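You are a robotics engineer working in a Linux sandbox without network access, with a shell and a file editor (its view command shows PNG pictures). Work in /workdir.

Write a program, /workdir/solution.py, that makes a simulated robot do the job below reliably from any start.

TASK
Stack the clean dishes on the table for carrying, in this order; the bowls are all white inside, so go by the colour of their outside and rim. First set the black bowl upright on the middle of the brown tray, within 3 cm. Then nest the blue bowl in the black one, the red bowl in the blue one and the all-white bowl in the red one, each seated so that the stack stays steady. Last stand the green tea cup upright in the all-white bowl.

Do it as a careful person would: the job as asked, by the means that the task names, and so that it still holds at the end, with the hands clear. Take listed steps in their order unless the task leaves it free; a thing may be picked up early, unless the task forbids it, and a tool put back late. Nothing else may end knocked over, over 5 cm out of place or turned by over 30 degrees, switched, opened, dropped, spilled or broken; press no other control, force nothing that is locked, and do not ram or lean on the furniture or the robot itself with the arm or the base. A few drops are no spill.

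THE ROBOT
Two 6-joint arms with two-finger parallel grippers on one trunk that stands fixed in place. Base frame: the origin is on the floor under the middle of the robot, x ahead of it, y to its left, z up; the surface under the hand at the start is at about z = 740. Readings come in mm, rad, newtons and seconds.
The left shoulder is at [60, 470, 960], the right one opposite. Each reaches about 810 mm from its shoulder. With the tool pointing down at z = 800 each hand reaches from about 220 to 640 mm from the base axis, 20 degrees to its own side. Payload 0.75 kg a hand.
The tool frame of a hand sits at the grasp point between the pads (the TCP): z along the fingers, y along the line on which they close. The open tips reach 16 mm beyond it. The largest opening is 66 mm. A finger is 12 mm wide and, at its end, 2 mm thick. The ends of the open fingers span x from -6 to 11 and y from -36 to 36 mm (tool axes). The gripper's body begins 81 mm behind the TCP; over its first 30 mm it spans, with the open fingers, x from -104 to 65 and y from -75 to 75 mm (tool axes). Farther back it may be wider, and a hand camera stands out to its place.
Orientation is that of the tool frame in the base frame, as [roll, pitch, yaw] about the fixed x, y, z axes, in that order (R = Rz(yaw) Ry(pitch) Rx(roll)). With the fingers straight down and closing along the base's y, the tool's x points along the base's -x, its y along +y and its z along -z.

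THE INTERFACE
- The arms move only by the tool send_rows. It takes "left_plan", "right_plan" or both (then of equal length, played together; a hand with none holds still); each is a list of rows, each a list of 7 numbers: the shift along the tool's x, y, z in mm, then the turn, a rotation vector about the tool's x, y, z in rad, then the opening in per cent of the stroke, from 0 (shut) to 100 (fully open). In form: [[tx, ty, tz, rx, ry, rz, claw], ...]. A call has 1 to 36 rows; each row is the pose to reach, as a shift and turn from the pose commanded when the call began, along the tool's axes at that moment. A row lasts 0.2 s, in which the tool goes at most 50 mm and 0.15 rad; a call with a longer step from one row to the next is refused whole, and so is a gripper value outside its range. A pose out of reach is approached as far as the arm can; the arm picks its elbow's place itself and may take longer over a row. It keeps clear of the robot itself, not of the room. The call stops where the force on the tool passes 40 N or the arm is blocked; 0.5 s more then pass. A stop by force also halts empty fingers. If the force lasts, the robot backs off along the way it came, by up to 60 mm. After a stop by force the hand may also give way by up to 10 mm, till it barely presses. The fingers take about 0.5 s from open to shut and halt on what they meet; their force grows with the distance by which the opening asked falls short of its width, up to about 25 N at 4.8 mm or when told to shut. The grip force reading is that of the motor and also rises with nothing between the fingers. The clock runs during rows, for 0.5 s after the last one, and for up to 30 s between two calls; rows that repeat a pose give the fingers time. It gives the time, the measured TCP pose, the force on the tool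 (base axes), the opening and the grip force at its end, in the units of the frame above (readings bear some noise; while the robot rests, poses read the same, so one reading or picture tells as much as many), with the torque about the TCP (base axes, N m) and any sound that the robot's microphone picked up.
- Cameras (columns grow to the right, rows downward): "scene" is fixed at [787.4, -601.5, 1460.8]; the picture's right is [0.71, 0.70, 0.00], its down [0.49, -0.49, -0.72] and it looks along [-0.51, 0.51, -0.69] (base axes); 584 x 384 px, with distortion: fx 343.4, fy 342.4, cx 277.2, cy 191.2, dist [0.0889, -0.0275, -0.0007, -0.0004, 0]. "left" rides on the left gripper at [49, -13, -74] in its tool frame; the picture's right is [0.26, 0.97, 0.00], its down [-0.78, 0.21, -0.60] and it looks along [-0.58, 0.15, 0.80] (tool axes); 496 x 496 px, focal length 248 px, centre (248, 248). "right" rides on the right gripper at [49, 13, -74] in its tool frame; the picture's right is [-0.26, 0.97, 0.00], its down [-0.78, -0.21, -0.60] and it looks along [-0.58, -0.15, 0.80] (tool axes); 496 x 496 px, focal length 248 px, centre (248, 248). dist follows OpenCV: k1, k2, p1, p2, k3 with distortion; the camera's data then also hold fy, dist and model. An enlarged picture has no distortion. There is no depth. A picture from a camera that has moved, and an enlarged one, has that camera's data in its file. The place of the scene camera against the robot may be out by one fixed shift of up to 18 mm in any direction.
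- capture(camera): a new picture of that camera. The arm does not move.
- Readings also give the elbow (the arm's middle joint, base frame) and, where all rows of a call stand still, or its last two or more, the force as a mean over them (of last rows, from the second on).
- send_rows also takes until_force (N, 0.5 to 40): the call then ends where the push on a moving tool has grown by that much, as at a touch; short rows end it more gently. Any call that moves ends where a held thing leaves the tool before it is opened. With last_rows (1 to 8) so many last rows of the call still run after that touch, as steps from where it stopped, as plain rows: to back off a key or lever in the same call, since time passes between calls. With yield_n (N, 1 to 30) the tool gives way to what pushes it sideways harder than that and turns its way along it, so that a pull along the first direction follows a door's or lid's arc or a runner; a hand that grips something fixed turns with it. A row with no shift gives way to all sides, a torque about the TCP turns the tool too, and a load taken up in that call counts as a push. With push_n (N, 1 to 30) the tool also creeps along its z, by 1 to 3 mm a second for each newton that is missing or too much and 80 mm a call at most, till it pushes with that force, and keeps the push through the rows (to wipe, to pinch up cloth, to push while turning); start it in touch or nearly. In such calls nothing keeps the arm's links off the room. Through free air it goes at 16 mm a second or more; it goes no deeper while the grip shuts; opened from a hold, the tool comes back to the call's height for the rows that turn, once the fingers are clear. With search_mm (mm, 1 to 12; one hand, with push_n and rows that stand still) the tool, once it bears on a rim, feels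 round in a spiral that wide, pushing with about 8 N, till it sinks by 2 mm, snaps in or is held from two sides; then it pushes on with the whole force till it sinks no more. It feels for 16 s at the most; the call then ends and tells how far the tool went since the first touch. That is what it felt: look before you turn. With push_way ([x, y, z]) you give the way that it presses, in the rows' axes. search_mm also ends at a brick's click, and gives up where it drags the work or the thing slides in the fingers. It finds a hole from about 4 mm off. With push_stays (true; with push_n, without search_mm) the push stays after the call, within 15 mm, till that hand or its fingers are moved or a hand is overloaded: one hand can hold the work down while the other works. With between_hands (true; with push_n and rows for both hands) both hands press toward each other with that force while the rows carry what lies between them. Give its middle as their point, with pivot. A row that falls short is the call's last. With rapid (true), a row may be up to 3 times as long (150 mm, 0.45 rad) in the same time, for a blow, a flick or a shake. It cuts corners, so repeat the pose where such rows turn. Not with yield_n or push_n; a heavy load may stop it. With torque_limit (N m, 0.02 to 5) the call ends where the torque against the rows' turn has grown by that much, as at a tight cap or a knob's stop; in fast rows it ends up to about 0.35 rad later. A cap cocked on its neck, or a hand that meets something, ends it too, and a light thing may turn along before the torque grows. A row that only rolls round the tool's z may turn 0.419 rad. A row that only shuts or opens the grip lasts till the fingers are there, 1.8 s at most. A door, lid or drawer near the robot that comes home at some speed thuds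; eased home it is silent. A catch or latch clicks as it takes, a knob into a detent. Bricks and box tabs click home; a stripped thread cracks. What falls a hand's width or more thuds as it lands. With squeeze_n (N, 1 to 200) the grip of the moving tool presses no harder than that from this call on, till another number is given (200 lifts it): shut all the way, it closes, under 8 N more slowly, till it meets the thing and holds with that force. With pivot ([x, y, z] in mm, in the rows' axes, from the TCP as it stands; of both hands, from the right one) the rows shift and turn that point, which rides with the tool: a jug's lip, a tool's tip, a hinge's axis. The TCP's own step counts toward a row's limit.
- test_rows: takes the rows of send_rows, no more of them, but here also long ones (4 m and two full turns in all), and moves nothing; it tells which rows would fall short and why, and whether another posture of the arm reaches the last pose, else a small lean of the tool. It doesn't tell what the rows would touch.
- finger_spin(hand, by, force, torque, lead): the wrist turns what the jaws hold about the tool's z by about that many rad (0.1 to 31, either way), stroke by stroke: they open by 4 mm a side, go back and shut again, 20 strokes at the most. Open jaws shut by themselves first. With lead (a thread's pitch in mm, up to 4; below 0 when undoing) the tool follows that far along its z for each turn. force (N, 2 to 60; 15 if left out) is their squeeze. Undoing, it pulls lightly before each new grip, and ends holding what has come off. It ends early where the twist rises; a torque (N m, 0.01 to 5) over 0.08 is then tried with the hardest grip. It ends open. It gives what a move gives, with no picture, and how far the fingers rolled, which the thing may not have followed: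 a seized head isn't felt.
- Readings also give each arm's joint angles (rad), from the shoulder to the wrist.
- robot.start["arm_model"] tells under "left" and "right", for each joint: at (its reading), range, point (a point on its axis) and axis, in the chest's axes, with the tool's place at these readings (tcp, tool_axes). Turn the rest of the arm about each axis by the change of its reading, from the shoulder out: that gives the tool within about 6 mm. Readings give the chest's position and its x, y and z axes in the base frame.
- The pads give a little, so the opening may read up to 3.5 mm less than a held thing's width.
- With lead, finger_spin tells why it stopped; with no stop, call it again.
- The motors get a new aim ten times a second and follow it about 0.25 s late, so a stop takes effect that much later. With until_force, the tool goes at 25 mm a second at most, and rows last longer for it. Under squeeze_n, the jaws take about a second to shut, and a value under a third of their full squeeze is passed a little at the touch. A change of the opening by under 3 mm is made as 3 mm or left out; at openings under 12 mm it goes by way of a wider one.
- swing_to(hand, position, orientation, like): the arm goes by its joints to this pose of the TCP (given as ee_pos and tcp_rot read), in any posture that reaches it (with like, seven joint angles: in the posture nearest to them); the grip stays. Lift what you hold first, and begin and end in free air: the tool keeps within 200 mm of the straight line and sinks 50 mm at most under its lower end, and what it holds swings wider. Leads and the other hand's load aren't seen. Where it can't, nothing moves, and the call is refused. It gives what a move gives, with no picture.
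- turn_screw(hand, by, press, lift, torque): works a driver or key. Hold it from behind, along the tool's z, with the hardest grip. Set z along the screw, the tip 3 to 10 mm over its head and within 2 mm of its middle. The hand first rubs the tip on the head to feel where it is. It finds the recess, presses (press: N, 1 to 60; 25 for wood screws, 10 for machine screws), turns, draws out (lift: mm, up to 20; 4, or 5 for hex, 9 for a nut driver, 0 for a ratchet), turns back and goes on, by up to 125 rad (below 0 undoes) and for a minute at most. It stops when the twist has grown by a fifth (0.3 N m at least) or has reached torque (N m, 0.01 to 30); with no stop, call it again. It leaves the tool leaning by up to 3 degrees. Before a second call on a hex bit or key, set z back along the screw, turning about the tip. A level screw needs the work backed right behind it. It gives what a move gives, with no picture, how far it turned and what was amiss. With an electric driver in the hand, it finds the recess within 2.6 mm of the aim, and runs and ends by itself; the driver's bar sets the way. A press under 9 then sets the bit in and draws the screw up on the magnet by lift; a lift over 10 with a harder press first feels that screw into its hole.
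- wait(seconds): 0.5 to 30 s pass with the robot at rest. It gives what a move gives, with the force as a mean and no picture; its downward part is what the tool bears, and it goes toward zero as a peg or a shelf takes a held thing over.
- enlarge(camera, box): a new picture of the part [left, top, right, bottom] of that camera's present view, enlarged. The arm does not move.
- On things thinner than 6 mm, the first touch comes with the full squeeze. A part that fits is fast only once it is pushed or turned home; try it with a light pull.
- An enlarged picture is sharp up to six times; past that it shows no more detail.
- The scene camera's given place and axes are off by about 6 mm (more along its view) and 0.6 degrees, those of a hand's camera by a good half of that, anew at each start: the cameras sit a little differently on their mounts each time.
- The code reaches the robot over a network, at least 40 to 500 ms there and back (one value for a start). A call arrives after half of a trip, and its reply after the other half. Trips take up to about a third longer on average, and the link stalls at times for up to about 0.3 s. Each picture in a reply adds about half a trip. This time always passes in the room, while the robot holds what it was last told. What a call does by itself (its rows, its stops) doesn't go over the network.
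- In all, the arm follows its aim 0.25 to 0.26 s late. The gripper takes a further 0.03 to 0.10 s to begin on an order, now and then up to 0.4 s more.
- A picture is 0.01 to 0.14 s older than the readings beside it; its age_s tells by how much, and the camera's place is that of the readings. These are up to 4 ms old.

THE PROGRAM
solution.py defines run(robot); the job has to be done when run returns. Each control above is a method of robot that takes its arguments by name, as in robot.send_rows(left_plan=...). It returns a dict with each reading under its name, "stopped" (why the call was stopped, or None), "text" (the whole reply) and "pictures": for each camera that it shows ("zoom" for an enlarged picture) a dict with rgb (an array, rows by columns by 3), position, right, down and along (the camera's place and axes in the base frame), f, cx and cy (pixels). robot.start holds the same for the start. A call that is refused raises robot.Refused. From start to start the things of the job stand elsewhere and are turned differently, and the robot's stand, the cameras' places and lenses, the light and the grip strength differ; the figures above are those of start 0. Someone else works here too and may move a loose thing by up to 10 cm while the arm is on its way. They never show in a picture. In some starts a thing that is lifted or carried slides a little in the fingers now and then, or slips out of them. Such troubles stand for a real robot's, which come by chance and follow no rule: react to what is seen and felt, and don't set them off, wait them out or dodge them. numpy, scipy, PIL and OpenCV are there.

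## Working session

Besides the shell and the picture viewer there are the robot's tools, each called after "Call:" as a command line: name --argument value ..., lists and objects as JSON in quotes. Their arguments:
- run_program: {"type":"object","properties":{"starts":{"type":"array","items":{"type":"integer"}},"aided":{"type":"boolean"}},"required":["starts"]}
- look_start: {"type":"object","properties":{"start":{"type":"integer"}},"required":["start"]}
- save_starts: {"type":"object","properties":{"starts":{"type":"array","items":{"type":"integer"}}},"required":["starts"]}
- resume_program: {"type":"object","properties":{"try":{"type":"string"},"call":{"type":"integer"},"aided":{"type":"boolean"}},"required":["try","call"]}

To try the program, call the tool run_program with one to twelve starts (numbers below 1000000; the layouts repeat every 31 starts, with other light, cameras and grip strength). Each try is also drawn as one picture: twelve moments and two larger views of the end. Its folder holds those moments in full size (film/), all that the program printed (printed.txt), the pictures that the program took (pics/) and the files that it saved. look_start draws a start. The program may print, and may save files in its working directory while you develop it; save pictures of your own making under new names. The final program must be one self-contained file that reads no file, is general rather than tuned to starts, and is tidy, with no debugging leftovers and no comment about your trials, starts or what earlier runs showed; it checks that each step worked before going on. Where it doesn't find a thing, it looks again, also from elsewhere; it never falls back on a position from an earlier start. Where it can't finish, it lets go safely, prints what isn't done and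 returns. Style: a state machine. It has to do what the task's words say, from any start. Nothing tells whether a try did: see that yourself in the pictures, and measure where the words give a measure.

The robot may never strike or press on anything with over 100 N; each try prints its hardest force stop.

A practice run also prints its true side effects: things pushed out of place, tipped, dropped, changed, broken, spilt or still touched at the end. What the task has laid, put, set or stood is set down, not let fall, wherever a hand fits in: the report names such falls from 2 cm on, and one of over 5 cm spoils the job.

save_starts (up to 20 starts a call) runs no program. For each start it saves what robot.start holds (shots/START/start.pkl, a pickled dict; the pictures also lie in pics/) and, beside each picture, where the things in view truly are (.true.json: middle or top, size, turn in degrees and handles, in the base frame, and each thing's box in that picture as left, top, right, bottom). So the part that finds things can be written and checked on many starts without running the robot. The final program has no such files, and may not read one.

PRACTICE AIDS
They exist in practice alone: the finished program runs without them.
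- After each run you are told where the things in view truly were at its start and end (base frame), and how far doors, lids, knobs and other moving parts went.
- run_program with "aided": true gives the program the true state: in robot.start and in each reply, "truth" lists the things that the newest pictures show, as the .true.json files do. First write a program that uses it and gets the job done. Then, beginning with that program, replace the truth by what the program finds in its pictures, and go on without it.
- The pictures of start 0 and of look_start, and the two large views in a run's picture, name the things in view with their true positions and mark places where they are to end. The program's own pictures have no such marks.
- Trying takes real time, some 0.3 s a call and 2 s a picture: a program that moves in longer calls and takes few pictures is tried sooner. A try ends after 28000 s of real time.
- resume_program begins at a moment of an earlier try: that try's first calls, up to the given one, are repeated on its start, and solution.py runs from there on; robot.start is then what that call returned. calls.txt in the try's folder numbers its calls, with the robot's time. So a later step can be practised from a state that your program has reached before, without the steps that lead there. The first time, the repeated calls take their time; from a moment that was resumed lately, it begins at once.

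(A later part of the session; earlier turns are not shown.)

```bash
cd /workdir && cat src/f_job.py
```

```text
# ---------------------------------------------------------------- the job

MOST_SETBACKS = 26
OFF_MIDDLE = (18.0, 20.0, 21.0, 22.0, 23.0, 24.0)      # how far from the tray's middle so many dishes may stand
OFF_LEVEL = 0.09                                       # how much the top one may lean (rad)
SEARCH_SPOTS = [np.array([x, y, 800.0]) for x in (540, 330) for y in (110, -110, 330, -330)]


class Job:
    """The state machine.  Each state is a method that gives the next state, or None at the end."""

    def __init__(self, robot):
        self.robot = robot
        self.scene = SceneCamera(robot)
        self.arms = []
        self.arms += [Arm(robot, name, self.arms) for name in ("left", "right")]
        self.tray = None
        self.cans = []
        self.homes = {}          # where each dish was first seen on the table
        self.loose = {}          # rims of the dishes that aren't stacked, as last seen or lost
        self.stack = []          # rims of the stacked dishes, from the bottom up
        self.fallen = set()      # dishes that left the fingers and haven't been set down since
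        self.rebuilding = False  # whether the stack is being taken down, to be built anew
        self.dish = ORDER[0]     # the dish that is being dealt with
        self.tried = []          # grips that were chosen for the present dish
        self.doubts = 0          # setbacks over the target with the present grip
        self.setbacks = 0
        self.failure = None      # why the job was given up
        self.plan = None
        self.source = None       # the dish's rim as the working hand saw it before lifting it
        self.held = None         # that rim in the working hand's tool frame
        self.target = None       # where the working hand is to bring that rim
        self.watcher = None      # the camera that watches the setting down, if any
        self.goal = None         # the target as that camera sees it
        self.vantage = 0         # which of its postures a watching hand tries first

    def run(self):
        state = self.survey
        while state is not None:
            try:
                state = state()
            except (Stopped, self.robot.Refused) as trouble:
                state = self.setback(f"a move was stopped ({trouble})", self.recover)

    # ------------------------------------------------------------ what the states share

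    @property
    def due(self):
        """The dish whose turn it is."""
        return ORDER[len(self.stack)]

    @property
    def top(self):
        """The dish on top of the stack."""
        return ORDER[len(self.stack) - 1]

    @property
    def arm(self):
        return self.plan.arm

    @property
    def nesting(self):
        return self.watcher in self.arms

    def setback(self, reason, then, weight=1):
        """The state to go on with after something went wrong; too many setbacks lead step by step to the end."""
        self.setbacks += weight
        if self.setbacks <= MOST_SETBACKS:
            return then
        if self.failure is None:
            self.failure, self.setbacks = reason, MOST_SETBACKS + 1
        return (self.lay_aside, self.let_go, self.report)[min(self.setbacks - MOST_SETBACKS - 1, 2)]

    def doubt(self, reason):
        """A setback over the target: a watching hand finds the stack anew from elsewhere; then a new grip is tried."""
        self.doubts += 1
        self.vantage += 1
        return self.setback(reason, self.recover if self.doubts < 2 else self.lay_aside, 2)

    def obstacles(self):
        """All that is known to stand on the table, but for the present dish."""
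        others = {dish: rim for dish, rim in self.loose.items() if dish != self.dish} | dict(zip(ORDER, self.stack))
        return self.cans + [Obstacle(rim.centre + dish.outer * np.sin(rim.tilt) * UP, dish.outer)
                            for dish, rim in others.items()]

    def seat(self):
        """Where the present dish's rim belongs."""
        if self.stack:
            return self.stack[-1].shifted(self.dish.seat * UP)
        return Rim(at_height(self.tray.centre, TABLE_Z + TRAY_FLOOR + self.dish.height), UP)

    def spots_near(self, point):
        return free_spots(self.dish, point, self.tray, list(self.homes.values()), self.obstacles())

    def in_hand(self):
        """The held dish's rim, as the working hand has it."""
        return self.held.through(self.arm.pose)

    def push(self, rim):
        """Count the present dish as stacked."""
        self.loose.pop(self.dish, None)
        self.stack.append(rim)

    def pop(self):
        """Count the stack's top dish as loose again."""
        top = self.top
        self.loose[top] = self.stack.pop()
        self.rebuilding &= bool(self.stack)

    def take_up_next(self):
        """Turn to the dish that is due, or first to one that has come to lie in its way."""
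        later = [dish for dish in ORDER[len(self.stack) + 1:] if self.tray and dish in self.loose]
        in_way = [dish for dish in later if apart(self.loose[dish].centre, self.seat().centre) < 80 + dish.outer]
        dish = in_way[-1] if in_way else self.due
        if dish != self.dish:
            self.dish, self.tried, self.vantage = dish, [], 0

    def shift_stack(self, point):
        self.stack = [Rim(at_height(point, rim.centre[2]), UP) for rim in self.stack]

    def park(self, *arms):
        """Park these arms, first the one that has the most room for it."""
        for arm in sorted(arms, key=lambda arm: -arm.room(np.linspace(arm.joints, park_posture(arm), 8)[1:])):
            arm.swing(park_posture(arm), FULL_OPENING)

    def draw_back(self):
        """Take the empty hand back along its fingers, and up."""
        arm = self.arm
        arm.move(arm.drawn_in(arm.pose @ Pose(-30 * UP, np.eye(3))), step=6)
        arm.move(arm.drawn_in(arm.pose.shifted(max(50, FREE_HEIGHT + 10 - arm.pose.pos[2]) * UP)), FULL_OPENING)

    def renew_tray(self):
        """Look for the tray in the scene camera's last picture; gives how far it has moved."""
        known, found = self.tray, self.scene.find_tray()
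        if found is None or (known is not None and apart(found.centre, known.centre) < 6):
            return np.zeros(3)
        self.tray = found
        return found.centre - (known or found).centre

    def stack_fault(self):
        """What the scene camera's last picture shows to be wrong with the stack, if anything."""
        known = self.stack[-1]
        rim = find_rim(self.scene.zoom(known.centre, 160), self.top, known, 110, 40)
        if rim is None:
            return None
        if rim.tilt > OFF_LEVEL or abs(rim.centre[2] - known.centre[2]) > 20:
            return f"the {self.top.name} isn't seated"
        self.shift_stack(rim.centre)
        self.rebuilding |= apart(rim.centre, self.tray.centre) > OFF_MIDDLE[len(self.stack)]
        return "the stack is off the tray's middle" if self.rebuilding else None

    def viewpoints(self, doubtful):
        """Bring the cameras to one view after another; gives each camera and the point at which it looks.

        Once the caller has noted a doubtful sighting, the hands look at that.
        """
        likely = [at_height(self.loose[self.dish].centre, 800)] if self.dish in self.loose else []
        if likely and self.stack and apart(likely[0], self.stack[-1].centre) < 200:
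            likely.insert(0, self.seat().centre)
        for spot in likely + SEARCH_SPOTS:
            if not doubtful:
                yield self.scene, spot
        likely = [rim.centre for rim in doubtful[:1]] or likely
        for spot, sides in [(spot, 7) for spot in likely] + [(spot, 3) for spot in SEARCH_SPOTS]:
            for arm in sorted(self.arms, key=lambda arm: apart(arm.shoulder, spot))[:1 + (sides > 3)]:
                for joints in circling_postures(arm, spot, sides):
                    if arm.room(np.linspace(arm.joints, joints, 7)) > ARM_ROOM:
                        arm.swing(joints, FULL_OPENING)
                        yield arm, spot
                self.park(arm)

    def adopt(self, plan, target, watcher):
        self.plan, self.target, self.watcher, self.doubts = plan, target, watcher, 0
        self.tried.append(plan.take)
        self.goal = None if self.nesting else target
        if watcher is None:
            return self.setback(f"the {self.dish.name} can't go straight to its place", self.reach)
        return self.watch if self.nesting else self.reach

    def find_stack(self, postures):
        """The stack's top rim, as the watching hand sees it from one of these postures; else None."""
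        known = self.stack[-1]
        for _ in postures:
            self.watcher.swing(postures[self.vantage % len(postures)], FULL_OPENING)
            for rough in chain(rims_near(self.watcher.look(), self.top, known, 140, 0.1, 0.5, 45), [known]):
                rim = find_rim(self.watcher.zoom(rough.centre, 100), self.top, rough, 40, 40, 0.1, 0.6)
                if rim is not None:
                    return rim
            self.vantage += 1
        return None

    def approach(self, pose):
        """Move the hand to a pose by the dish.  How tilted a standing dish seems shows how the hand truly leans."""
        way, known = pose.pos - self.arm.pose.pos, self.loose[self.dish]
        correction = (turn_onto(self.source.normal, known.normal) @ way - way) * (known.tilt < LEVEL)
        self.source = self.source.shifted(correction)
        self.arm.move(pose.shifted(correction), self.dish.opening)

    def feel_dish(self, then):
        """Renew the dish's place in the hand from the hand's own camera; gives the state to go on with."""
        if not self.arm.holds:
            raise Stopped("the dish has left the fingers")
        self.held = held_rim(self.arm.look(), self.dish, self.held, self.arm.pose) or self.held
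        pitch = np.arctan2(self.held.normal[0], -self.held.normal[2])
        if self.plan.clasps or abs(pitch - self.plan.leave.pitch) < 0.35:
            return then
        self.plan = replace(self.plan, leave=replace(self.plan.leave, pitch=pitch))
        return self.setback(f"the {self.dish.name} has swung in the fingers", self.lay_aside)

    def sight(self, reach):
        """Renew the target from how the watching camera sees the held dish; tells whether it does."""
        if self.watcher is None:
            return False
        expected = self.in_hand().through(self.target.onto(self.goal))
        view = self.watcher.zoom(expected.centre, self.dish.outer + reach + 10)
        rim = carried_rim(view, self.dish, expected, reach)
        if rim is None:
            return False
        if self.watcher is self.scene:
            # From so far off, the size of a half-hidden rim tells its height less well than the arm does.
            rim = Rim(view.onto(rim.centre, expected.centre[2]), rim.normal)
        self.target = self.goal.through(rim.onto(self.in_hand()))
        return True

    # ------------------------------------------------------------ finding and choosing

    def survey(self):
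        """Find the tray and the loose dishes with the scene camera, and see that the stack is in order."""
        self.park(*self.arms)
        self.scene.look()
        found = self.scene.level(self.scene.find_dishes(ORDER[len(self.stack):]))
        self.loose.update(found)
        self.homes = {dish: rim.centre for dish, rim in found.items()} | self.homes
        self.renew_tray()
        fault = self.stack and self.stack_fault()
        if fault:
            self.pop()
            return self.setback(fault, self.survey)
        if len(self.stack) == len(ORDER):
            return self.report
        self.take_up_next()
        if CUP in found or CUP not in self.loose:
            self.cans = green_cans(self.scene.whole, found.get(CUP))
        return self.choose if self.tray and self.dish in found else self.search

    def search(self):
        """Look closely for a dish that may have fallen: round where it last was, then all over the table."""
        found, doubtful = None, []
        for eye, spot in self.viewpoints(doubtful):
            eye.look()
            self.tray = self.tray or eye.find_tray()
            if found is None:
                rims = lying_rims(eye.zoom(spot, 175), self.dish, spot, 140)
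                borne_out = [rim for rim in rims if any(angle_between(rim.normal, d.normal) < 0.2 for d in doubtful)]
                found = rims[0] if len(rims) == 1 else next(iter(borne_out), None)
                doubtful += rims
            if found is not None and self.tray is not None:
                self.loose[self.dish] = found
                self.park(*self.arms)
                return self.choose
        return self.setback(f"the {self.dish.name if self.tray else 'tray'} isn't to be seen", self.survey, 14)

    def choose(self):
        """Choose the hand and its grips.

        A dish goes to a free place first if it can't go straight to its seat, or if it hides the bowl below it.
        """
        dish, source, seat, obstacles = self.dish, self.loose[self.dish], self.seat(), self.obstacles()
        straight = dish == self.due and not self.rebuilding
        above, aside, tilt = source.offset_from(seat)
        near_enough = 8 if self.stack else min(12 + 3 * len(self.tried), OFF_MIDDLE[0])
        if straight and dish not in self.fallen and abs(above) < 12 and tilt < 0.07 and length(aside) < near_enough:
            self.push(Rim(source.centre, UP))
            return self.survey
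        on_stack = self.stack and length(aside) < 60
        plan = best_plan(self.arms, dish, source, seat, obstacles, self.tried) if straight and not on_stack else None
        if dish.is_cup and source.tilt > 0.9 and not on_stack and (plan is None or plan.cost > AWKWARD):
            turning = turning_plan(self.arms, source, self.spots_near(source.centre), seat, obstacles)
            if turning is not None:
                return self.adopt(*turning, None)
        if plan is not None:
            return self.adopt(plan, seat, plan.arm.other if self.stack else self.scene)
        for spot in self.spots_near(source.centre):
            if best_plan(self.arms, dish, spot, seat, obstacles) is not None:
                plan = best_plan(self.arms, dish, source, spot, obstacles, self.tried)
                if plan is not None:
                    return self.adopt(plan, spot, None)
        return self.setback(f"no hand can carry the {dish.name}", self.survey, 9)

    def watch(self):
        """Let the other hand find the stack's top rim: before the dish is taken, unless something is in the way."""
        source, known = self.loose[self.dish], self.stack[-1]
        way = self.plan.way(self.dish, source, self.target)
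        postures = [joints for joints in watch_postures(self.watcher, known.centre + 15 * UP)
                    if self.arm.room(way, joints, loaded=True) > WATCH_ROOM]
        if not self.arm.holds and (not postures or apart(source.centre, known.centre) < 135):
            return self.reach
        rim = self.find_stack(postures)
        if rim is None:
            self.pop()
            return self.setback("the stack isn't to be seen", self.lay_aside, 3)
        if apart(rim.centre, known.centre) > 45:
            self.shift_stack(rim.centre)
        self.goal = rim.shifted(self.dish.seat * rim.normal)
        self.target = Rim(at_height(rim.centre, self.seat().centre[2]), UP)
        return self.carry if self.arm.holds else self.reach

    # ------------------------------------------------------------ taking

    def reach(self):
        """Bring the hand before the dish and find the dish with the hand's camera."""
        expected = self.loose[self.dish]
        standoff = self.plan.take.pose(self.dish, expected, STANDOFF)
        short = max(FREE_HEIGHT - standoff.pos[2], 0)
        self.arm.swing(self.arm.posture_near(standoff.shifted(short * UP)), FULL_OPENING)
        if short > 30:
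            self.arm.move(standoff)
        self.source = follow_rim(self.arm.look(), self.dish, expected, 45, 0.45)
        if self.source is None:
            return self.setback(f"the {self.dish.name} isn't where it was seen", self.recover)
        if angle_between(self.source.normal, expected.normal) > 0.25:
            self.loose[self.dish] = self.source
            self.draw_back()
            self.park(*self.arms)
            return self.setback(f"the {self.dish.name} doesn't lie as it seemed to", self.choose)
        if self.plan.clasps:
            return self.clasp
        if strain(self.arm, [self.plan.take.pose(self.dish, self.source)]) > 4:
            plan = best_plan([self.arm], self.dish, self.source, self.target, self.obstacles(), self.tried[:-1])
            if plan is not None and abs(plan.take.pitch) > abs(self.plan.take.pitch):
                self.plan = plan
                self.draw_back()
                return self.reach
        return self.straddle

    def clasp(self):
        """Lower the wide open fingers round the lying cup, which rolls into the middle between them."""
        arm, grip = self.arm, self.plan.take
        for back in (50, 50, 24, 0, 0):
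            arm.move(grip.pose(CUP, self.source, back), step=6, free=back > 30)
            self.source = follow_rim(arm.look(), CUP, self.source, 15, 0.3) or self.source
        return self.pinch

    def straddle(self):
        """Bring the fingers to both sides of the rim, looking again after each move; back out if they tip the dish."""
        arm, dish, grip = self.arm, self.dish, self.plan.take
        back = clear = 30 / np.cos(grip.pitch)
        for attempt in range(8):
            self.approach(grip.pose(dish, self.source, back))
            rim = follow_rim(arm.look(), dish, self.source, 15, 0.33 if back else 0.25)
            if rim is None:
                break
            if not back and angle_between(rim.normal, self.source.normal) > 0.07:
                back = clear
                continue
            self.source = rim if back else Rim(rim.centre, self.source.normal)
            along, across, deeper = (arm.pose.inverse() @ grip.pose(dish, rim)).pos
            miss = max(abs(along) / 4, abs(across) / 3, abs(deeper + 0.3) / dish.leeway)
            if not back and miss < 1 + attempt / 4:
                return self.pinch
            if np.hypot(along, across) < 10:
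                back = 0
        return self.setback(f"the fingers don't get round the {dish.name}'s rim", self.recover)

    def pinch(self):
        self.held = self.source.through(self.arm.pose.inverse())
        self.arm.set_fingers(0)
        if self.arm.gap > 56 if self.plan.clasps else 2.5 < self.arm.gap < (12 if self.dish.is_cup else 8):
            return self.lift
        self.arm.set_fingers(FULL_OPENING if self.plan.clasps else self.dish.opening)
        return self.setback(f"the fingers missed the {self.dish.name}", self.recover)

    def lift(self):
        """Lift the dish a little and see that it comes along."""
        height = 30 if self.plan.clasps else lift_height(self.loose[self.dish])
        self.arm.move(self.arm.drawn_in(self.arm.pose.shifted(height * UP)), step=8)
        if self.watcher is self.scene:
            self.target = self.goal.shifted((self.source.centre - self.loose[self.dish].centre) * [1, 1, 0])
        return self.feel_dish(self.carry)

    # ------------------------------------------------------------ bringing

    def carry(self):
        """Carry the dish to above its target."""
        arm, dish, obstacles = self.arm, self.dish, self.obstacles()
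        over = at_height(self.target.centre, carry_height(dish, self.target.centre, obstacles))
        joints = arm.posture_near(self.plan.leave.pose(dish, Rim(over, self.target.normal if self.plan.clasps else UP)))
        if not self.plan.clasps:
            swing = azimuth_of(over - arm.shoulder) - azimuth_of(self.source.centre - arm.shoulder)
            upright = self.source.normal if self.loose[dish].tilt < LEVEL else UP
            self.target = Rim(self.target.centre, turn(swing * UP) @ upright)
        arm.glide(carry_path(arm, dish, self.held, self.target, joints, obstacles))
        return self.feel_dish(self.lay_down if self.plan.clasps else self.aim)

    def lay_down(self):
        """Bring the clasped cup to just above the table."""
        self.arm.move(self.in_hand().onto(self.target.shifted(22 * UP)) @ self.arm.pose, step=8)
        return self.let_go

    def aim(self):
        """See that the tray or the stack still is where it was, and how the dish stands to it."""
        if self.watcher is self.scene:
            self.scene.look()
            moved = self.renew_tray()
            self.goal, self.target = self.goal.shifted(moved), self.target.shifted(moved)
            self.sight(70)
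        elif self.nesting:
            if self.goal is None:
                return self.step_aside
            rim = self.goal.shifted(-self.dish.seat * self.goal.normal)
            if not still_there(self.watcher.zoom(rim.centre, 100), self.top, rim):
                return self.setback("the stack isn't where it was seen", self.step_aside)
            if not self.sight(60):
                return self.doubt(f"the {self.dish.name} isn't to be seen over the stack")
        return self.lower

    def step_aside(self):
        """Take the dish out of the way, so that the other hand can see the stack."""
        self.arm.move(self.arm.pose.shifted([30, 125 * self.arm.mirror, 10]))
        return self.watch

    def lower(self):
        """Lower the dish to just above its target, in line with it."""
        for attempt in range(7):
            above, aside, tilt = self.in_hand().offset_from(self.target)
            leeway = 1 + max(attempt - 2, 0) / 3
            if above < 17 and length(aside) < 3.5 * leeway and tilt < 0.05 * leeway:
                return self.set_down
            height = above if length(aside) > 35 else 28 if length(aside) > 8 or above > 45 else 12
            self.arm.move(self.in_hand().onto(self.target.shifted(height * self.target.normal)) @ self.arm.pose, step=8)
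            if not self.arm.holds:
                raise Stopped("the dish has left the fingers")
            self.sight(25)
        return self.doubt(f"the {self.dish.name} doesn't come in line")

    def set_down(self):
        """Let the dish sink till it rests, and see where it stands."""
        above = self.in_hand().offset_from(self.target)[0]
        beyond = 30 if not self.nesting else 6 if self.dish.is_cup else 0
        self.arm.sink(max(above + beyond, 1))
        if self.nesting:
            self.sight(20)
            if self.in_hand().offset_from(self.target)[0] > 10:
                return self.doubt(f"the {self.dish.name} doesn't sink into the bowl")
        else:
            self.target = Rim(at_height(self.target.centre, self.in_hand().centre[2]), self.target.normal)
            if self.sight(25) and apart(self.in_hand().centre, self.target.centre) > 10:
                return self.setback(f"the {self.dish.name} is off the tray's middle", self.lower)
        return self.release

    def release(self):
        self.loose[self.dish] = self.in_hand()
        self.fallen.discard(self.dish)
        self.arm.set_fingers(min(self.arm.gap + 17, FULL_OPENING))
        self.draw_back()
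        self.park(self.arm)
        if self.failure:
            return self.finish
        return self.check if self.nesting else self.survey

    def check(self):
        """See that the dish sits level and deep in the bowl below it; else it is to be taken again."""
        dish = self.dish
        rim = find_rim(self.watcher.zoom(self.goal.centre, 115), dish, self.goal, 50, 50)
        if rim is not None:
            above, aside, tilt = rim.offset_from(self.goal)
            if -11 < above < (5 if dish.is_cup else 10) and length(aside) < 14 and tilt < 0.11:
                self.push(self.seat().shifted(above * UP))
                return self.survey
        return self.setback(f"the {dish.name} isn't seated", self.survey)

    # ------------------------------------------------------------ going wrong, and ending

    def recover(self):
        """Rise clear; then go on with the dish if it is still held, or else look for it anew."""
        if self.plan is None:
            return self.survey
        if self.arm.holds:
            self.arm.move(self.arm.drawn_in(self.arm.pose.shifted(30 * UP)), step=8)
            if self.nesting:
                self.goal = None
                self.park(self.watcher)
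            return self.feel_dish(self.carry)
        if self.arm.opening == 0:
            self.fallen.add(self.dish)
            self.loose[self.dish] = Rim(at_height(self.in_hand().centre, TABLE_Z + self.dish.height), UP)
        if self.arm.pose.pos[2] < FREE_HEIGHT + 25:
            self.draw_back()
        return self.survey

    def lay_aside(self):
        """Carry a held dish that can't be stacked now to a free place on the table."""
        if self.plan is None or not self.arm.holds:
            return self.finish if self.failure else self.survey
        if self.plan.clasps:
            return self.carry
        self.park(self.arm.other)
        for spot in self.spots_near(self.in_hand().centre):
            leave, cost = easiest_leave(self.arm, self.plan.leave, self.dish, spot, self.obstacles())
            if cost < np.inf:
                self.plan, self.target, self.watcher = replace(self.plan, leave=leave), spot, None
                return self.carry
        return self.let_go

    def let_go(self):
        """Set down on the spot what is still held."""
        if self.plan is None or not self.arm.holds:
            return self.finish if self.failure else self.survey
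        self.watcher = None
        self.arm.sink(150)
        return self.release

    def finish(self):
        self.park(*self.arms)
        return self.report

    def report(self):
        missing = ORDER[len(self.stack):]
        if missing:
            print(f"Not done, as {self.failure}: " + ", ".join(dish.name for dish in missing) + " not stacked.")
        else:
            print("Done: the four bowls are nested on the tray and the cup stands in the top one.")
        return None


def run(robot):
    Job(robot).run()
```

```bash
cd /workdir && cat src/a_head.py src/b_vision.py
```

```text
"""Stack four bowls on the middle of a tray and stand a tea cup in the top one.

Each dish is pinched by its rim.  The hand's own camera guides the grip, and the other
hand's camera watches the dish and the stack while it is lowered.  Lengths are in mm.
"""
from dataclasses import dataclass, replace
from itertools import chain, combinations, product

import cv2
import numpy as np
from scipy.ndimage import gaussian_filter, map_coordinates, maximum_filter
from scipy.optimize import least_squares
from scipy.spatial import ConvexHull
from scipy.spatial.transform import Rotation

UP = np.array([0.0, 0.0, 1.0])
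TABLE_Z = 740.0
TABLE_MIDDLE = np.array([480.0, 0.0, TABLE_Z])
TABLE_REACH = 560.0
TRAY_HALF = np.array([148.0, 98.0])
TRAY_HEIGHT = 20.0
TRAY_FLOOR = 4.5
LEVEL = 0.14                   # the most tilt that a camera may show of an upright dish (rad)
CAN_HEIGHT, CAN_RADIUS = 122.0, 33.0


@dataclass(frozen=True)
class Dish:
    """A round dish: its measures and how it is held."""
    name: str
    colour: str
    height: float = 60.5
    outer: float = 57.9        # radii of the rim
    inner: float = 54.1
    foot: float = 25.0         # radius on which it stands
    steepest: float = 1.15     # tilt at which it can still come to rest (rad)
    lean: float = 0.28         # of the wall below the rim, from upright (rad)
    bite: float = 12.0         # how far the fingertips go below the rim
    leeway: float = 1.2        # by how much they may miss that
    opening: float = 32.0      # of the fingers on their way there
    seat: float = 17.0         # how far the rim stands above that of the bowl which it is set in

    @property
    def is_cup(self):
        return self.colour == "green"

    @property
    def edge(self):
        """Radius of the rim's edge that shows best."""
        return self.outer if self.colour == "white" else self.inner


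BLACK = Dish("black bowl", "black")
BLUE = Dish("blue bowl", "blue")
RED = Dish("red bowl", "red")
WHITE = Dish("all-white bowl", "white")
CUP = Dish("green tea cup", "green", height=74.5, outer=34.8, inner=31.0, foot=28.0, steepest=1.8,
           lean=0.05, bite=17.0, leeway=2.5, opening=42.0, seat=24.5)
CUP_PROFILE = ((0.0, 34.7), (56.5, 31.7), (74.5, 22.0))      # depths below its rim, and its radius there
ORDER = (BLACK, BLUE, RED, WHITE, CUP)


# ---------------------------------------------------------------- geometry

def unit(v):
    return v / np.maximum(np.linalg.norm(v, axis=-1, keepdims=True), 1e-9)


def length(v):
    return float(np.linalg.norm(v))


def apart(a, b):
    """The distance between two points, seen from above."""
    return length((a - b)[:2])


def at_height(point, z):
    return np.r_[point[:2], z]


def turn(vector):
    return cv2.Rodrigues(np.array(vector, float))[0]


def turn_vector(matrix):
    return Rotation.from_matrix(matrix).as_rotvec()


def angle_between(a, b):
    return float(np.arctan2(length(np.cross(a, b)), np.dot(a, b)))


def rotation_between(a, b):
    """The angle by which two poses differ."""
    return length(turn_vector(b.rot @ a.rot.T))


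def turn_onto(a, b):
    """The shortest rotation that takes direction a to direction b."""
    return turn(unit(np.cross(a, b)) * angle_between(a, b))


def heading(azimuth):
    return np.array([np.cos(azimuth), np.sin(azimuth), 0.0])


def azimuth_of(v):
    return float(np.arctan2(v[1], v[0]))


def wrapped(angle):
    return (angle + np.pi) % (2 * np.pi) - np.pi


def spokes(normal, count):
    """Unit vectors evenly round the normal."""
    a = np.linspace(0, 2 * np.pi, count, endpoint=False)
    return np.c_[np.cos(a), np.sin(a), 0 * a] @ turn_onto(UP, normal).T


@dataclass
class Pose:
    pos: np.ndarray
    rot: np.ndarray

    def __matmul__(self, other):
        return Pose(self.pos + self.rot @ other.pos, self.rot @ other.rot)

    def inverse(self):
        return Pose(-self.rot.T @ self.pos, self.rot.T)

    def shifted(self, by):
        return Pose(self.pos + by, self.rot)


@dataclass
class Rim:
    """A dish's rim: its middle, its axis and the share of it that was seen."""
    centre: np.ndarray
    normal: np.ndarray
    seen: float = 0.0

    @property
    def tilt(self):
        return angle_between(self.normal, UP)

    @property
    def on_edge(self):
        """Whether it stands on edge, as that of a cup on its side does."""
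        return abs(self.tilt - np.pi / 2) < 0.3

    def through(self, pose):
        return Rim(pose.pos + pose.rot @ self.centre, pose.rot @ self.normal, self.seen)

    def shifted(self, by):
        return Rim(self.centre + by, self.normal, self.seen)

    def onto(self, other):
        """The motion that lays this rim on the other."""
        rot = turn_onto(self.normal, other.normal)
        return Pose(other.centre - rot @ self.centre, rot)

    def offset_from(self, other):
        """How far this rim is above the other, its shift aside, and its tilt against it."""
        above = (self.centre - other.centre) @ other.normal
        return above, self.centre - other.centre - above * other.normal, angle_between(self.normal, other.normal)


def cup_on_side(middle, azimuth):
    """The rim of the cup when it lies there with its mouth to that side."""
    return Rim(middle + CUP.height / 2 * heading(azimuth), unit(heading(azimuth) + CUP.lean * UP))


@dataclass
class Tray:
    """The middle of the tray's rim and the heading of its long side."""
    centre: np.ndarray
    yaw: float


@dataclass
class Obstacle:
    """An upright cylinder: the middle of its top and its radius."""
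    top: np.ndarray
    radius: float

    def bears(self, rim):
        """Whether the dish with that rim lies in it or on it."""
        return apart(self.top, rim.centre) < (self.radius if rim.centre[2] > self.top[2] - 15 else 40)


# ---------------------------------------------------------------- seeing

OUTLINE_POINTS = 144


def camera_pose(picture):
    u, _, vt = np.linalg.svd([picture["right"], picture["down"], picture["along"]])
    return Pose(np.asarray(picture["position"], float), (u @ vt).T)


class View:
    """A picture with its camera."""

    def __init__(self, picture, shift=0.0):
        gain = np.clip(210 / (np.percentile(picture["rgb"].max(2), 99.5) + 1), 1, 6)
        self.rgb = (gain * picture["rgb"]).astype(np.float32)
        camera = camera_pose(picture)
        self.pos, self.axes = camera.pos + shift, camera.rot.T
        self.focal = np.array([picture["f"], picture.get("fy", picture["f"])])
        self.middle = np.array([picture["cx"], picture["cy"]]) - 0.5
        self.dist = picture.get("dist", np.zeros(5))
        self.size = np.array(self.rgb.shape[1::-1])
        red, green, blue = np.moveaxis(self.rgb, 2, 0)
        self.white = float(np.percentile(self.rgb.min(2), 99.3))
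        cast = np.median(self.rgb[self.rgb.min(2) >= self.white], axis=0) / self.white
        bluish = np.maximum(blue / cast[2] - red / cast[0] - 0.06 * self.white, 0)
        self.pale = gaussian_filter(np.maximum(self.rgb.min(2) - 1.5 * bluish, 0), 0.6)
        self.green = gaussian_filter(green - np.maximum(red, blue), 0.8)
        self.grey = np.clip((self.pale / np.maximum(gaussian_filter(self.rgb.max(2), 0.6), 1) - 0.58) / 0.12, 0, 1)

    def project(self, points):
        d = (points - self.pos) @ self.axes.T
        x, y = np.moveaxis(d[..., :2] / np.maximum(d[..., 2:], 1.0), -1, 0)
        k1, k2, p1, p2, k3 = self.dist
        r2 = np.minimum(x * x + y * y, 2.0)
        s = 1 + r2 * (k1 + r2 * (k2 + r2 * k3))
        bent = np.stack([x * s + 2 * p1 * x * y + p2 * (r2 + 2 * x * x),
                         y * s + 2 * p2 * x * y + p1 * (r2 + 2 * y * y)], -1)
        return bent * self.focal + self.middle

    def scale(self, point):
        """Pixels to a millimetre at that point."""
        return self.focal[0] / max((point - self.pos) @ self.axes[2], 30.0)

    def onto(self, point, z):
        """Where the line of sight through a point meets that height."""
        return self.pos + (point - self.pos) * (z - self.pos[2]) / (point[2] - self.pos[2])

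    def shows(self, pixels, margin=0.0):
        return np.all((pixels >= margin) & (pixels <= self.size - 1 - margin), axis=-1)

    def sample(self, image, pixels):
        where = [pixels[..., 1], pixels[..., 0]]
        if image.ndim == 2:
            return map_coordinates(image, where, order=1, mode="nearest")
        return np.stack([self.sample(image[..., c], pixels) for c in range(image.shape[2])], -1)

    def plane(self, centre, normal, reach, step):
        """A square grid of points on a plane, and where the picture shows them."""
        ticks = np.arange(-round(reach / step), round(reach / step) + 1) * step
        axes = turn_onto(UP, normal)
        points = centre + ticks[:, None, None] * axes[:, 0] + ticks[None, :, None] * axes[:, 1]
        return points, self.project(points)

    def normals(self, points, tangents, outward):
        """Where a curve shows, and its normals there toward the outward side."""
        pixels = self.project(points)
        along = unit(self.project(points + tangents) - pixels)
        across = np.c_[along[:, 1], -along[:, 0]]
        side = np.sum(across * (self.project(points + outward) - pixels), axis=1, keepdims=True)
        return pixels, np.where(side < 0, -across, across)

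    def falls(self, image, pixels, normals, window, wanted=None):
        """The steepest fall of the image along each normal: its place and its depth."""
        offsets = np.linspace(-window, window, 2 * int(np.ceil(window * 3)) + 1)
        line = pixels[:, None] + normals[:, None] * offsets[:, None]
        step = normals[:, None] * 1.1
        fall = self.sample(image, line - step) - self.sample(image, line + step)
        fall *= self.shows(line, 2)
        merit = fall * (1 - 0.25 * (offsets / window) ** 2)
        if wanted is not None:
            merit *= wanted(line)
        best = np.argmax(merit, axis=1)
        rows = np.arange(len(pixels))
        inner = (best > 0) & (best < len(offsets) - 1)
        return line[rows, best], fall[rows, best] * inner


def peaks(score, apart, least, most):
    """Indices of the highest local maxima."""
    found = np.argwhere((score == maximum_filter(score, int(apart))) & (score > least))
    return [tuple(i) for i in sorted(found, key=lambda i: -score[tuple(i)])[:most]]


def ring_mean(image, inner, outer, weight=lambda azimuth: 1.0):
    """The mean of the image over a ring round each pixel."""
    n = int(np.ceil(outer))
    x, y = np.mgrid[-n:n + 1, -n:n + 1]
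    ring = np.clip(np.minimum(np.hypot(x, y) - inner, outer - np.hypot(x, y)) + 0.5, 0, 1)
    kernel = ring * weight(np.arctan2(y, x)) / ring.sum()
    return cv2.filter2D(image.astype(np.float32), -1, kernel.astype(np.float32), borderType=cv2.BORDER_CONSTANT)


def edge_directions(flat, shown, faint):
    """Cosine and sine of twice the direction of the image's slope; they fade where the slope is faint."""
    gx, gy = np.gradient(np.atleast_3d(flat), axis=(0, 1))
    xx, yy, xy = (np.sum(a * b, -1) for a, b in ((gx, gx), (gy, gy), (gx, gy)))
    weight = cv2.erode(shown.astype(np.uint8), np.ones((3, 3))) / (xx + yy + faint)
    return (xx - yy) * weight, 2 * xy * weight


def rim_guesses(view, dish, near, reach, most=6):
    """Rough places, the likeliest first, where a rim like this dish's may lie within reach of near."""
    step = dish.edge / 20
    points, pixels = view.plane(near.centre, near.normal, reach + 1.6 * dish.edge, step)
    shown = view.shows(pixels)
    sizes = np.array([0.82, 0.88, 0.94, 1.0, 1.06, 1.13, 1.2])
    if dish.is_cup:
        green = np.clip((view.sample(view.green, pixels) + 8) / 25, 0, 1) * shown
        scores = [ring_mean(green, r, 1.14 * r) - ring_mean(green, 0.5 * r, 0.92 * r) for r in 20 * sizes]
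    else:
        pale = view.sample(view.pale, pixels) / view.white
        white = np.clip((pale - 0.5) / 0.25, 0, 1) * shown
        cos2, sin2 = edge_directions(pale, shown, 0.002)
        scores = []
        for r in 20 * sizes:
            inside, outside = ring_mean(white, 0.75 * r, 0.97 * r), ring_mean(white, 1.03 * r, 1.22 * r)
            roundness = (ring_mean(cos2, r - 1, r + 1, lambda azimuth: np.cos(2 * azimuth))
                         + ring_mean(sin2, r - 1, r + 1, lambda azimuth: np.sin(2 * azimuth)))
            scores.append(0.4 * (inside - outside) + 0.6 * inside * roundness)
    scores = np.array(scores) * (np.linalg.norm(points - near.centre, axis=-1) <= reach)
    size = sizes[scores.argmax(0)]
    return [Rim(view.pos + (points[i] - view.pos) / size[i], near.normal)
            for i in peaks(scores.max(0), 9, 0.15, most)]


def outer_wall(dish, rim, out):
    """Which way the dish's outside faces below the rim, along these spokes."""
    return out * np.cos(dish.lean) - rim.normal * np.sin(dish.lean)


def rim_edges(view, dish, rim, window):
    """Points round the rim, the edges found near them, their normals and whether each can be the rim's."""
    out = spokes(rim.normal, OUTLINE_POINTS)
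    points = rim.centre + dish.edge * out
    pixels, normals = view.normals(points, np.cross(rim.normal, out), out)
    if dish.is_cup:
        edges, fall = view.falls(-view.green, pixels, normals, window)
        return points, edges, normals, (fall > 9) & (view.sample(view.green, edges + 1.5 * normals) > 2)

    wall = outer_wall(dish, rim, out)
    white = view.white * np.clip(1 - wall[:, 2:], 0.65, 1)        # an inside that faces down lies in shade

    def like_rim(places):
        """White china lies within; or, where that is in shade, it gives way to a much darker glaze."""
        within, beyond = (places + step * normals[:, None] for step in (-2.8, 1.8))
        pale = view.sample(view.pale, within)
        china = np.clip((pale / white - 0.4) / 0.3, 0, 1) * view.sample(view.grey, within)
        glaze = np.clip((0.75 - view.sample(view.pale, beyond) / (pale + 1)) / 0.25, 0, 1) * (pale > 0.3 * white)
        return china if dish.colour == "white" else np.maximum(china, 0.7 * glaze)

    edges, fall = view.falls(view.pale, pixels, normals, window, like_rim)
    good = (fall > 0.07 * view.white) & (like_rim(edges[:, None])[:, 0] > 0.3)
    if dish.colour == "white":
        # Where the white outer wall shows below the rim, its lower outline is the stronger edge.
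        facing = np.sum(wall * unit(view.pos - points), axis=1)
        good &= (facing < 0.02) | (facing * 22 * view.scale(rim.centre) > 2 * window + 2)
    return points, edges, normals, good


def body_edges(view, dish, rim, window):
    """The same for the outline of the cup's whole green body."""
    out = spokes(rim.normal, 48)
    rings = np.vstack([rim.centre - depth * rim.normal + radius * out for depth, radius in CUP_PROFILE])
    corners = ConvexHull(view.project(rings)).vertices
    loop = rings[np.r_[corners, corners[0]]]
    along = np.r_[0, np.cumsum(np.linalg.norm(np.diff(view.project(loop), axis=0), axis=1))]
    stations = np.linspace(0, along[-1], OUTLINE_POINTS, endpoint=False)
    points, ahead = (np.transpose([np.interp(stations + step, along, v) for v in loop.T]) for step in (0, 0.5))
    pixels, normals = view.normals(points, unit(ahead - points), unit(points - points.mean(0)))
    edges, fall = view.falls(view.green, pixels, normals, window)
    inside, outside = (view.sample(view.green, edges + step * normals) for step in (-2.5, 2.5))
    return points, edges, normals, (fall > 9) & (inside > 4) & (outside < 4)


def fit_rim(view, dish, guess, slack=0.2, first=9.0, outline=rim_edges):
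    """Fit the dish's outline to the picture; slack is how far its axis may be from the guess's (rad)."""
    rim = guess
    across = spokes(guess.normal, 4)[:2]
    x = np.r_[guess.centre, 0.0, 0.0]
    scale = view.scale(guess.centre) * dish.edge / BLACK.edge

    def unpack(x):
        return Rim(x[:3], unit(guess.normal + x[3:] @ across))

    def misfit(x):
        motion = rim.onto(unpack(x))
        return np.sum((view.project(points @ motion.rot.T + motion.pos) - edges) * normals, axis=1)[good]

    for window in np.maximum(np.array([first, first, first / 2, 2.5, 1.5, 1.2]) * scale, 2.0):
        rim = unpack(x)
        points, edges, normals, good = outline(view, dish, rim, window)
        if good.mean() < 1 / 8:
            return None
        soft = max(0.15 * window, 0.35)
        x = least_squares(lambda x: np.r_[misfit(x), soft * x[3:] / slack, soft * (x[:3] - guess.centre) / 60],
                          x, loss="cauchy", f_scale=soft, x_scale=[1, 1, 1, 0.02, 0.02], max_nfev=12).x
    return replace(unpack(x), seen=float(np.sum(np.abs(misfit(x)) < max(0.45 * scale, 0.6))) / OUTLINE_POINTS)


def green_patches(view):
    """Where the cup's middle is, if a green patch of the right size in the picture is the cup lying on the table."""
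    for patch in cv2.findContours((view.green > 4).astype(np.uint8), cv2.RETR_EXTERNAL, cv2.CHAIN_APPROX_SIMPLE)[0]:
        moments = cv2.moments(cv2.convexHull(patch))
        if moments["m00"] > 100:
            pixel = np.array([moments["m10"], moments["m01"]]) / moments["m00"]
            sight = np.r_[(pixel - view.middle) / view.focal, 1.0] @ view.axes
            middle = view.onto(view.pos + sight, TABLE_Z + CUP.inner)
            if sight[2] < -0.2 and 0.6 < moments["m00"] / (CUP.height * view.scale(middle)) ** 2 < 1.7:
                yield middle


def rim_colours(view, dish, rim):
    """Colours on a bowl's rim and just beyond it, where its outside is hidden, against its white inside."""
    out = spokes(rim.normal, 72)
    hidden_wall = np.sum(outer_wall(dish, rim, out) * (view.pos - rim.centre - dish.edge * out), axis=1) < 0
    out = out[hidden_wall & view.shows(view.project(rim.centre + 64 * out), 1)]
    inside, band, beyond = (view.sample(view.rgb, view.project(rim.centre + (dish.edge + r) * out))
                            for r in (-4.0, 1.8, 6.5))
    clear = inside.min(1) > 0.5 * view.white
    if clear.sum() < 6:
        return None
    white = np.median(inside[clear], axis=0)
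    return band[clear] / white, beyond[clear] / white


def tray_guesses(view, centre, reach, most=3):
    """Places where four straight edges form the tray's rectangle, the likeliest first."""
    step = 3.0
    points, pixels = view.plane(centre, UP, reach + 190, step)
    blur = max(0.4 * step * view.scale(centre), 0.5)
    flat = view.sample(gaussian_filter(np.log(view.rgb + 25), (blur, blur, 0)), pixels)
    cos2, sin2 = (gaussian_filter(v, 1.2) for v in edge_directions(flat, view.shows(pixels), 0.006))
    size = flat.shape[0]
    middle = (size - 1) / 2
    long, short = (int(round(v / step)) for v in TRAY_HALF)
    yaws = np.radians(np.arange(0, 180, 3))
    scores = []
    for yaw in yaws:
        warp = cv2.getRotationMatrix2D((middle, middle), -np.degrees(yaw), 1)
        aligned = cv2.warpAffine(cos2 * np.cos(2 * yaw) + sin2 * np.sin(2 * yaw), warp, (size, size))
        ends = np.sqrt(np.maximum(cv2.blur(aligned, (2 * short - 5, 1)), 0) + 0.02)
        sides = np.sqrt(np.maximum(cv2.blur(-aligned, (1, 2 * long - 5)), 0) + 0.02)
        score = sum(np.roll(ends, sign * long, 0) + np.roll(sides, sign * short, 1) for sign in (1, -1)) / 4
        scores.append(cv2.warpAffine(score, warp, (size, size), flags=cv2.INTER_LINEAR | cv2.WARP_INVERSE_MAP))
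    scores = np.array(scores)
    brown = (flat[..., 0] > flat[..., 1] + 0.03) & (flat[..., 0] > np.log(110))
    allowed = (np.linalg.norm(points - centre, axis=-1) <= reach) & (ring_mean(brown, -1, short - 3) > 0.3)
    best = scores.max(0) * allowed
    return [Tray(points[i], yaws[scores[(slice(None), *i)].argmax()]) for i in peaks(best, 15, 0.4, most)]


def tray_side_scores(view, tray, side, offsets):
    """How well the rim fits at each offset of one side.

    The rim's top is lighter than the brown wall that shows below it, and the foot of an inner wall gleams.
    """
    out, along = heading(tray.yaw + side * np.pi / 2), heading(tray.yaw + (side + 1) * np.pi / 2)
    middle = tray.centre + TRAY_HALF[side % 2] * out
    stations = np.linspace(-1, 1, 25) * (TRAY_HALF[1 - side % 2] - 15)
    line = middle + stations[:, None, None] * along + offsets[None, :, None] * out
    toward = view.pos - middle
    slant = toward @ out / toward[2]
    width = max(4.0, 1.5 / view.scale(middle))

    def shade(offset):
        return np.log(view.sample(view.rgb, view.project(line + offset * out)) + 20)

    wall = shade(width if slant > -0.15 else -width)
    merit = np.clip((shade(0) - wall).mean(-1) / 0.25, -0.5, 1)
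    if slant <= -0.15:
        foot = 11.5 * slant - 6.5
        gleam = shade(foot) - (shade(foot - width) + shade(foot + width)) / 2
        merit = 0.75 * merit + 0.4 * np.clip(gleam.mean(-1) / 0.2, -0.5, 1)
    brown = np.clip((wall[..., 0] - wall[..., 2] - 0.3) / 0.35, 0, 1)
    return gaussian_filter(np.mean(merit * brown * view.shows(view.project(line), 2), axis=0), 0.8)


def fit_tray(view, guess, slack):
    """Move the guess onto the tray's rim, whose size may seem off by slack; gives the tray and its score."""
    offsets = np.arange(-24.0, 24.1)
    stretch = 0.2 * ((offsets[:, None] + offsets) / slack) ** 2
    best, best_score = guess, 0.0
    for yaw in guess.yaw + np.radians(np.arange(-4.5, 4.6, 0.75)):
        sides = [tray_side_scores(view, Tray(guess.centre, yaw), side, offsets) for side in range(4)]
        sides = [np.sqrt(np.maximum(s, 0) + 0.02) for s in sides]
        centre, score = guess.centre, 0.0
        for side in (0, 1):
            pair = sides[side][:, None] + sides[side + 2] - stretch
            i, j = np.unravel_index(pair.argmax(), pair.shape)
            centre = centre + heading(yaw + side * np.pi / 2) * (offsets[i] - offsets[j]) / 2
            score += pair[i, j] / 4
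        if score > best_score:
            best, best_score = Tray(centre, yaw), score
    return best, best_score


def green_cans(view, cup):
    """Tall green things on the table, other than the cup at that rim."""
    green = (view.green > 3 + 0.05 * view.rgb[..., 1]).astype(np.uint8)
    if cup is not None:
        for depth in np.linspace(0, CUP.height, 5):
            centre = cup.centre - depth * cup.normal
            cv2.circle(green, np.round(view.project(centre)).astype(int).tolist(), int(48 * view.scale(centre)), 0, -1)
    green = gaussian_filter(green.astype(np.float32), 10 * view.scale(TABLE_MIDDLE))
    points, _ = view.plane(TABLE_MIDDLE, UP, TABLE_REACH, 8.0)
    pixels = view.project(points + np.linspace(-5, CAN_HEIGHT - 20, 8)[:, None, None, None] * UP)
    score = np.mean(view.sample(green, pixels) * view.shows(pixels), axis=0)
    return [Obstacle(points[i] + CAN_HEIGHT * UP, CAN_RADIUS + 12) for i in peaks(score, 15, 0.25, 1)]
```

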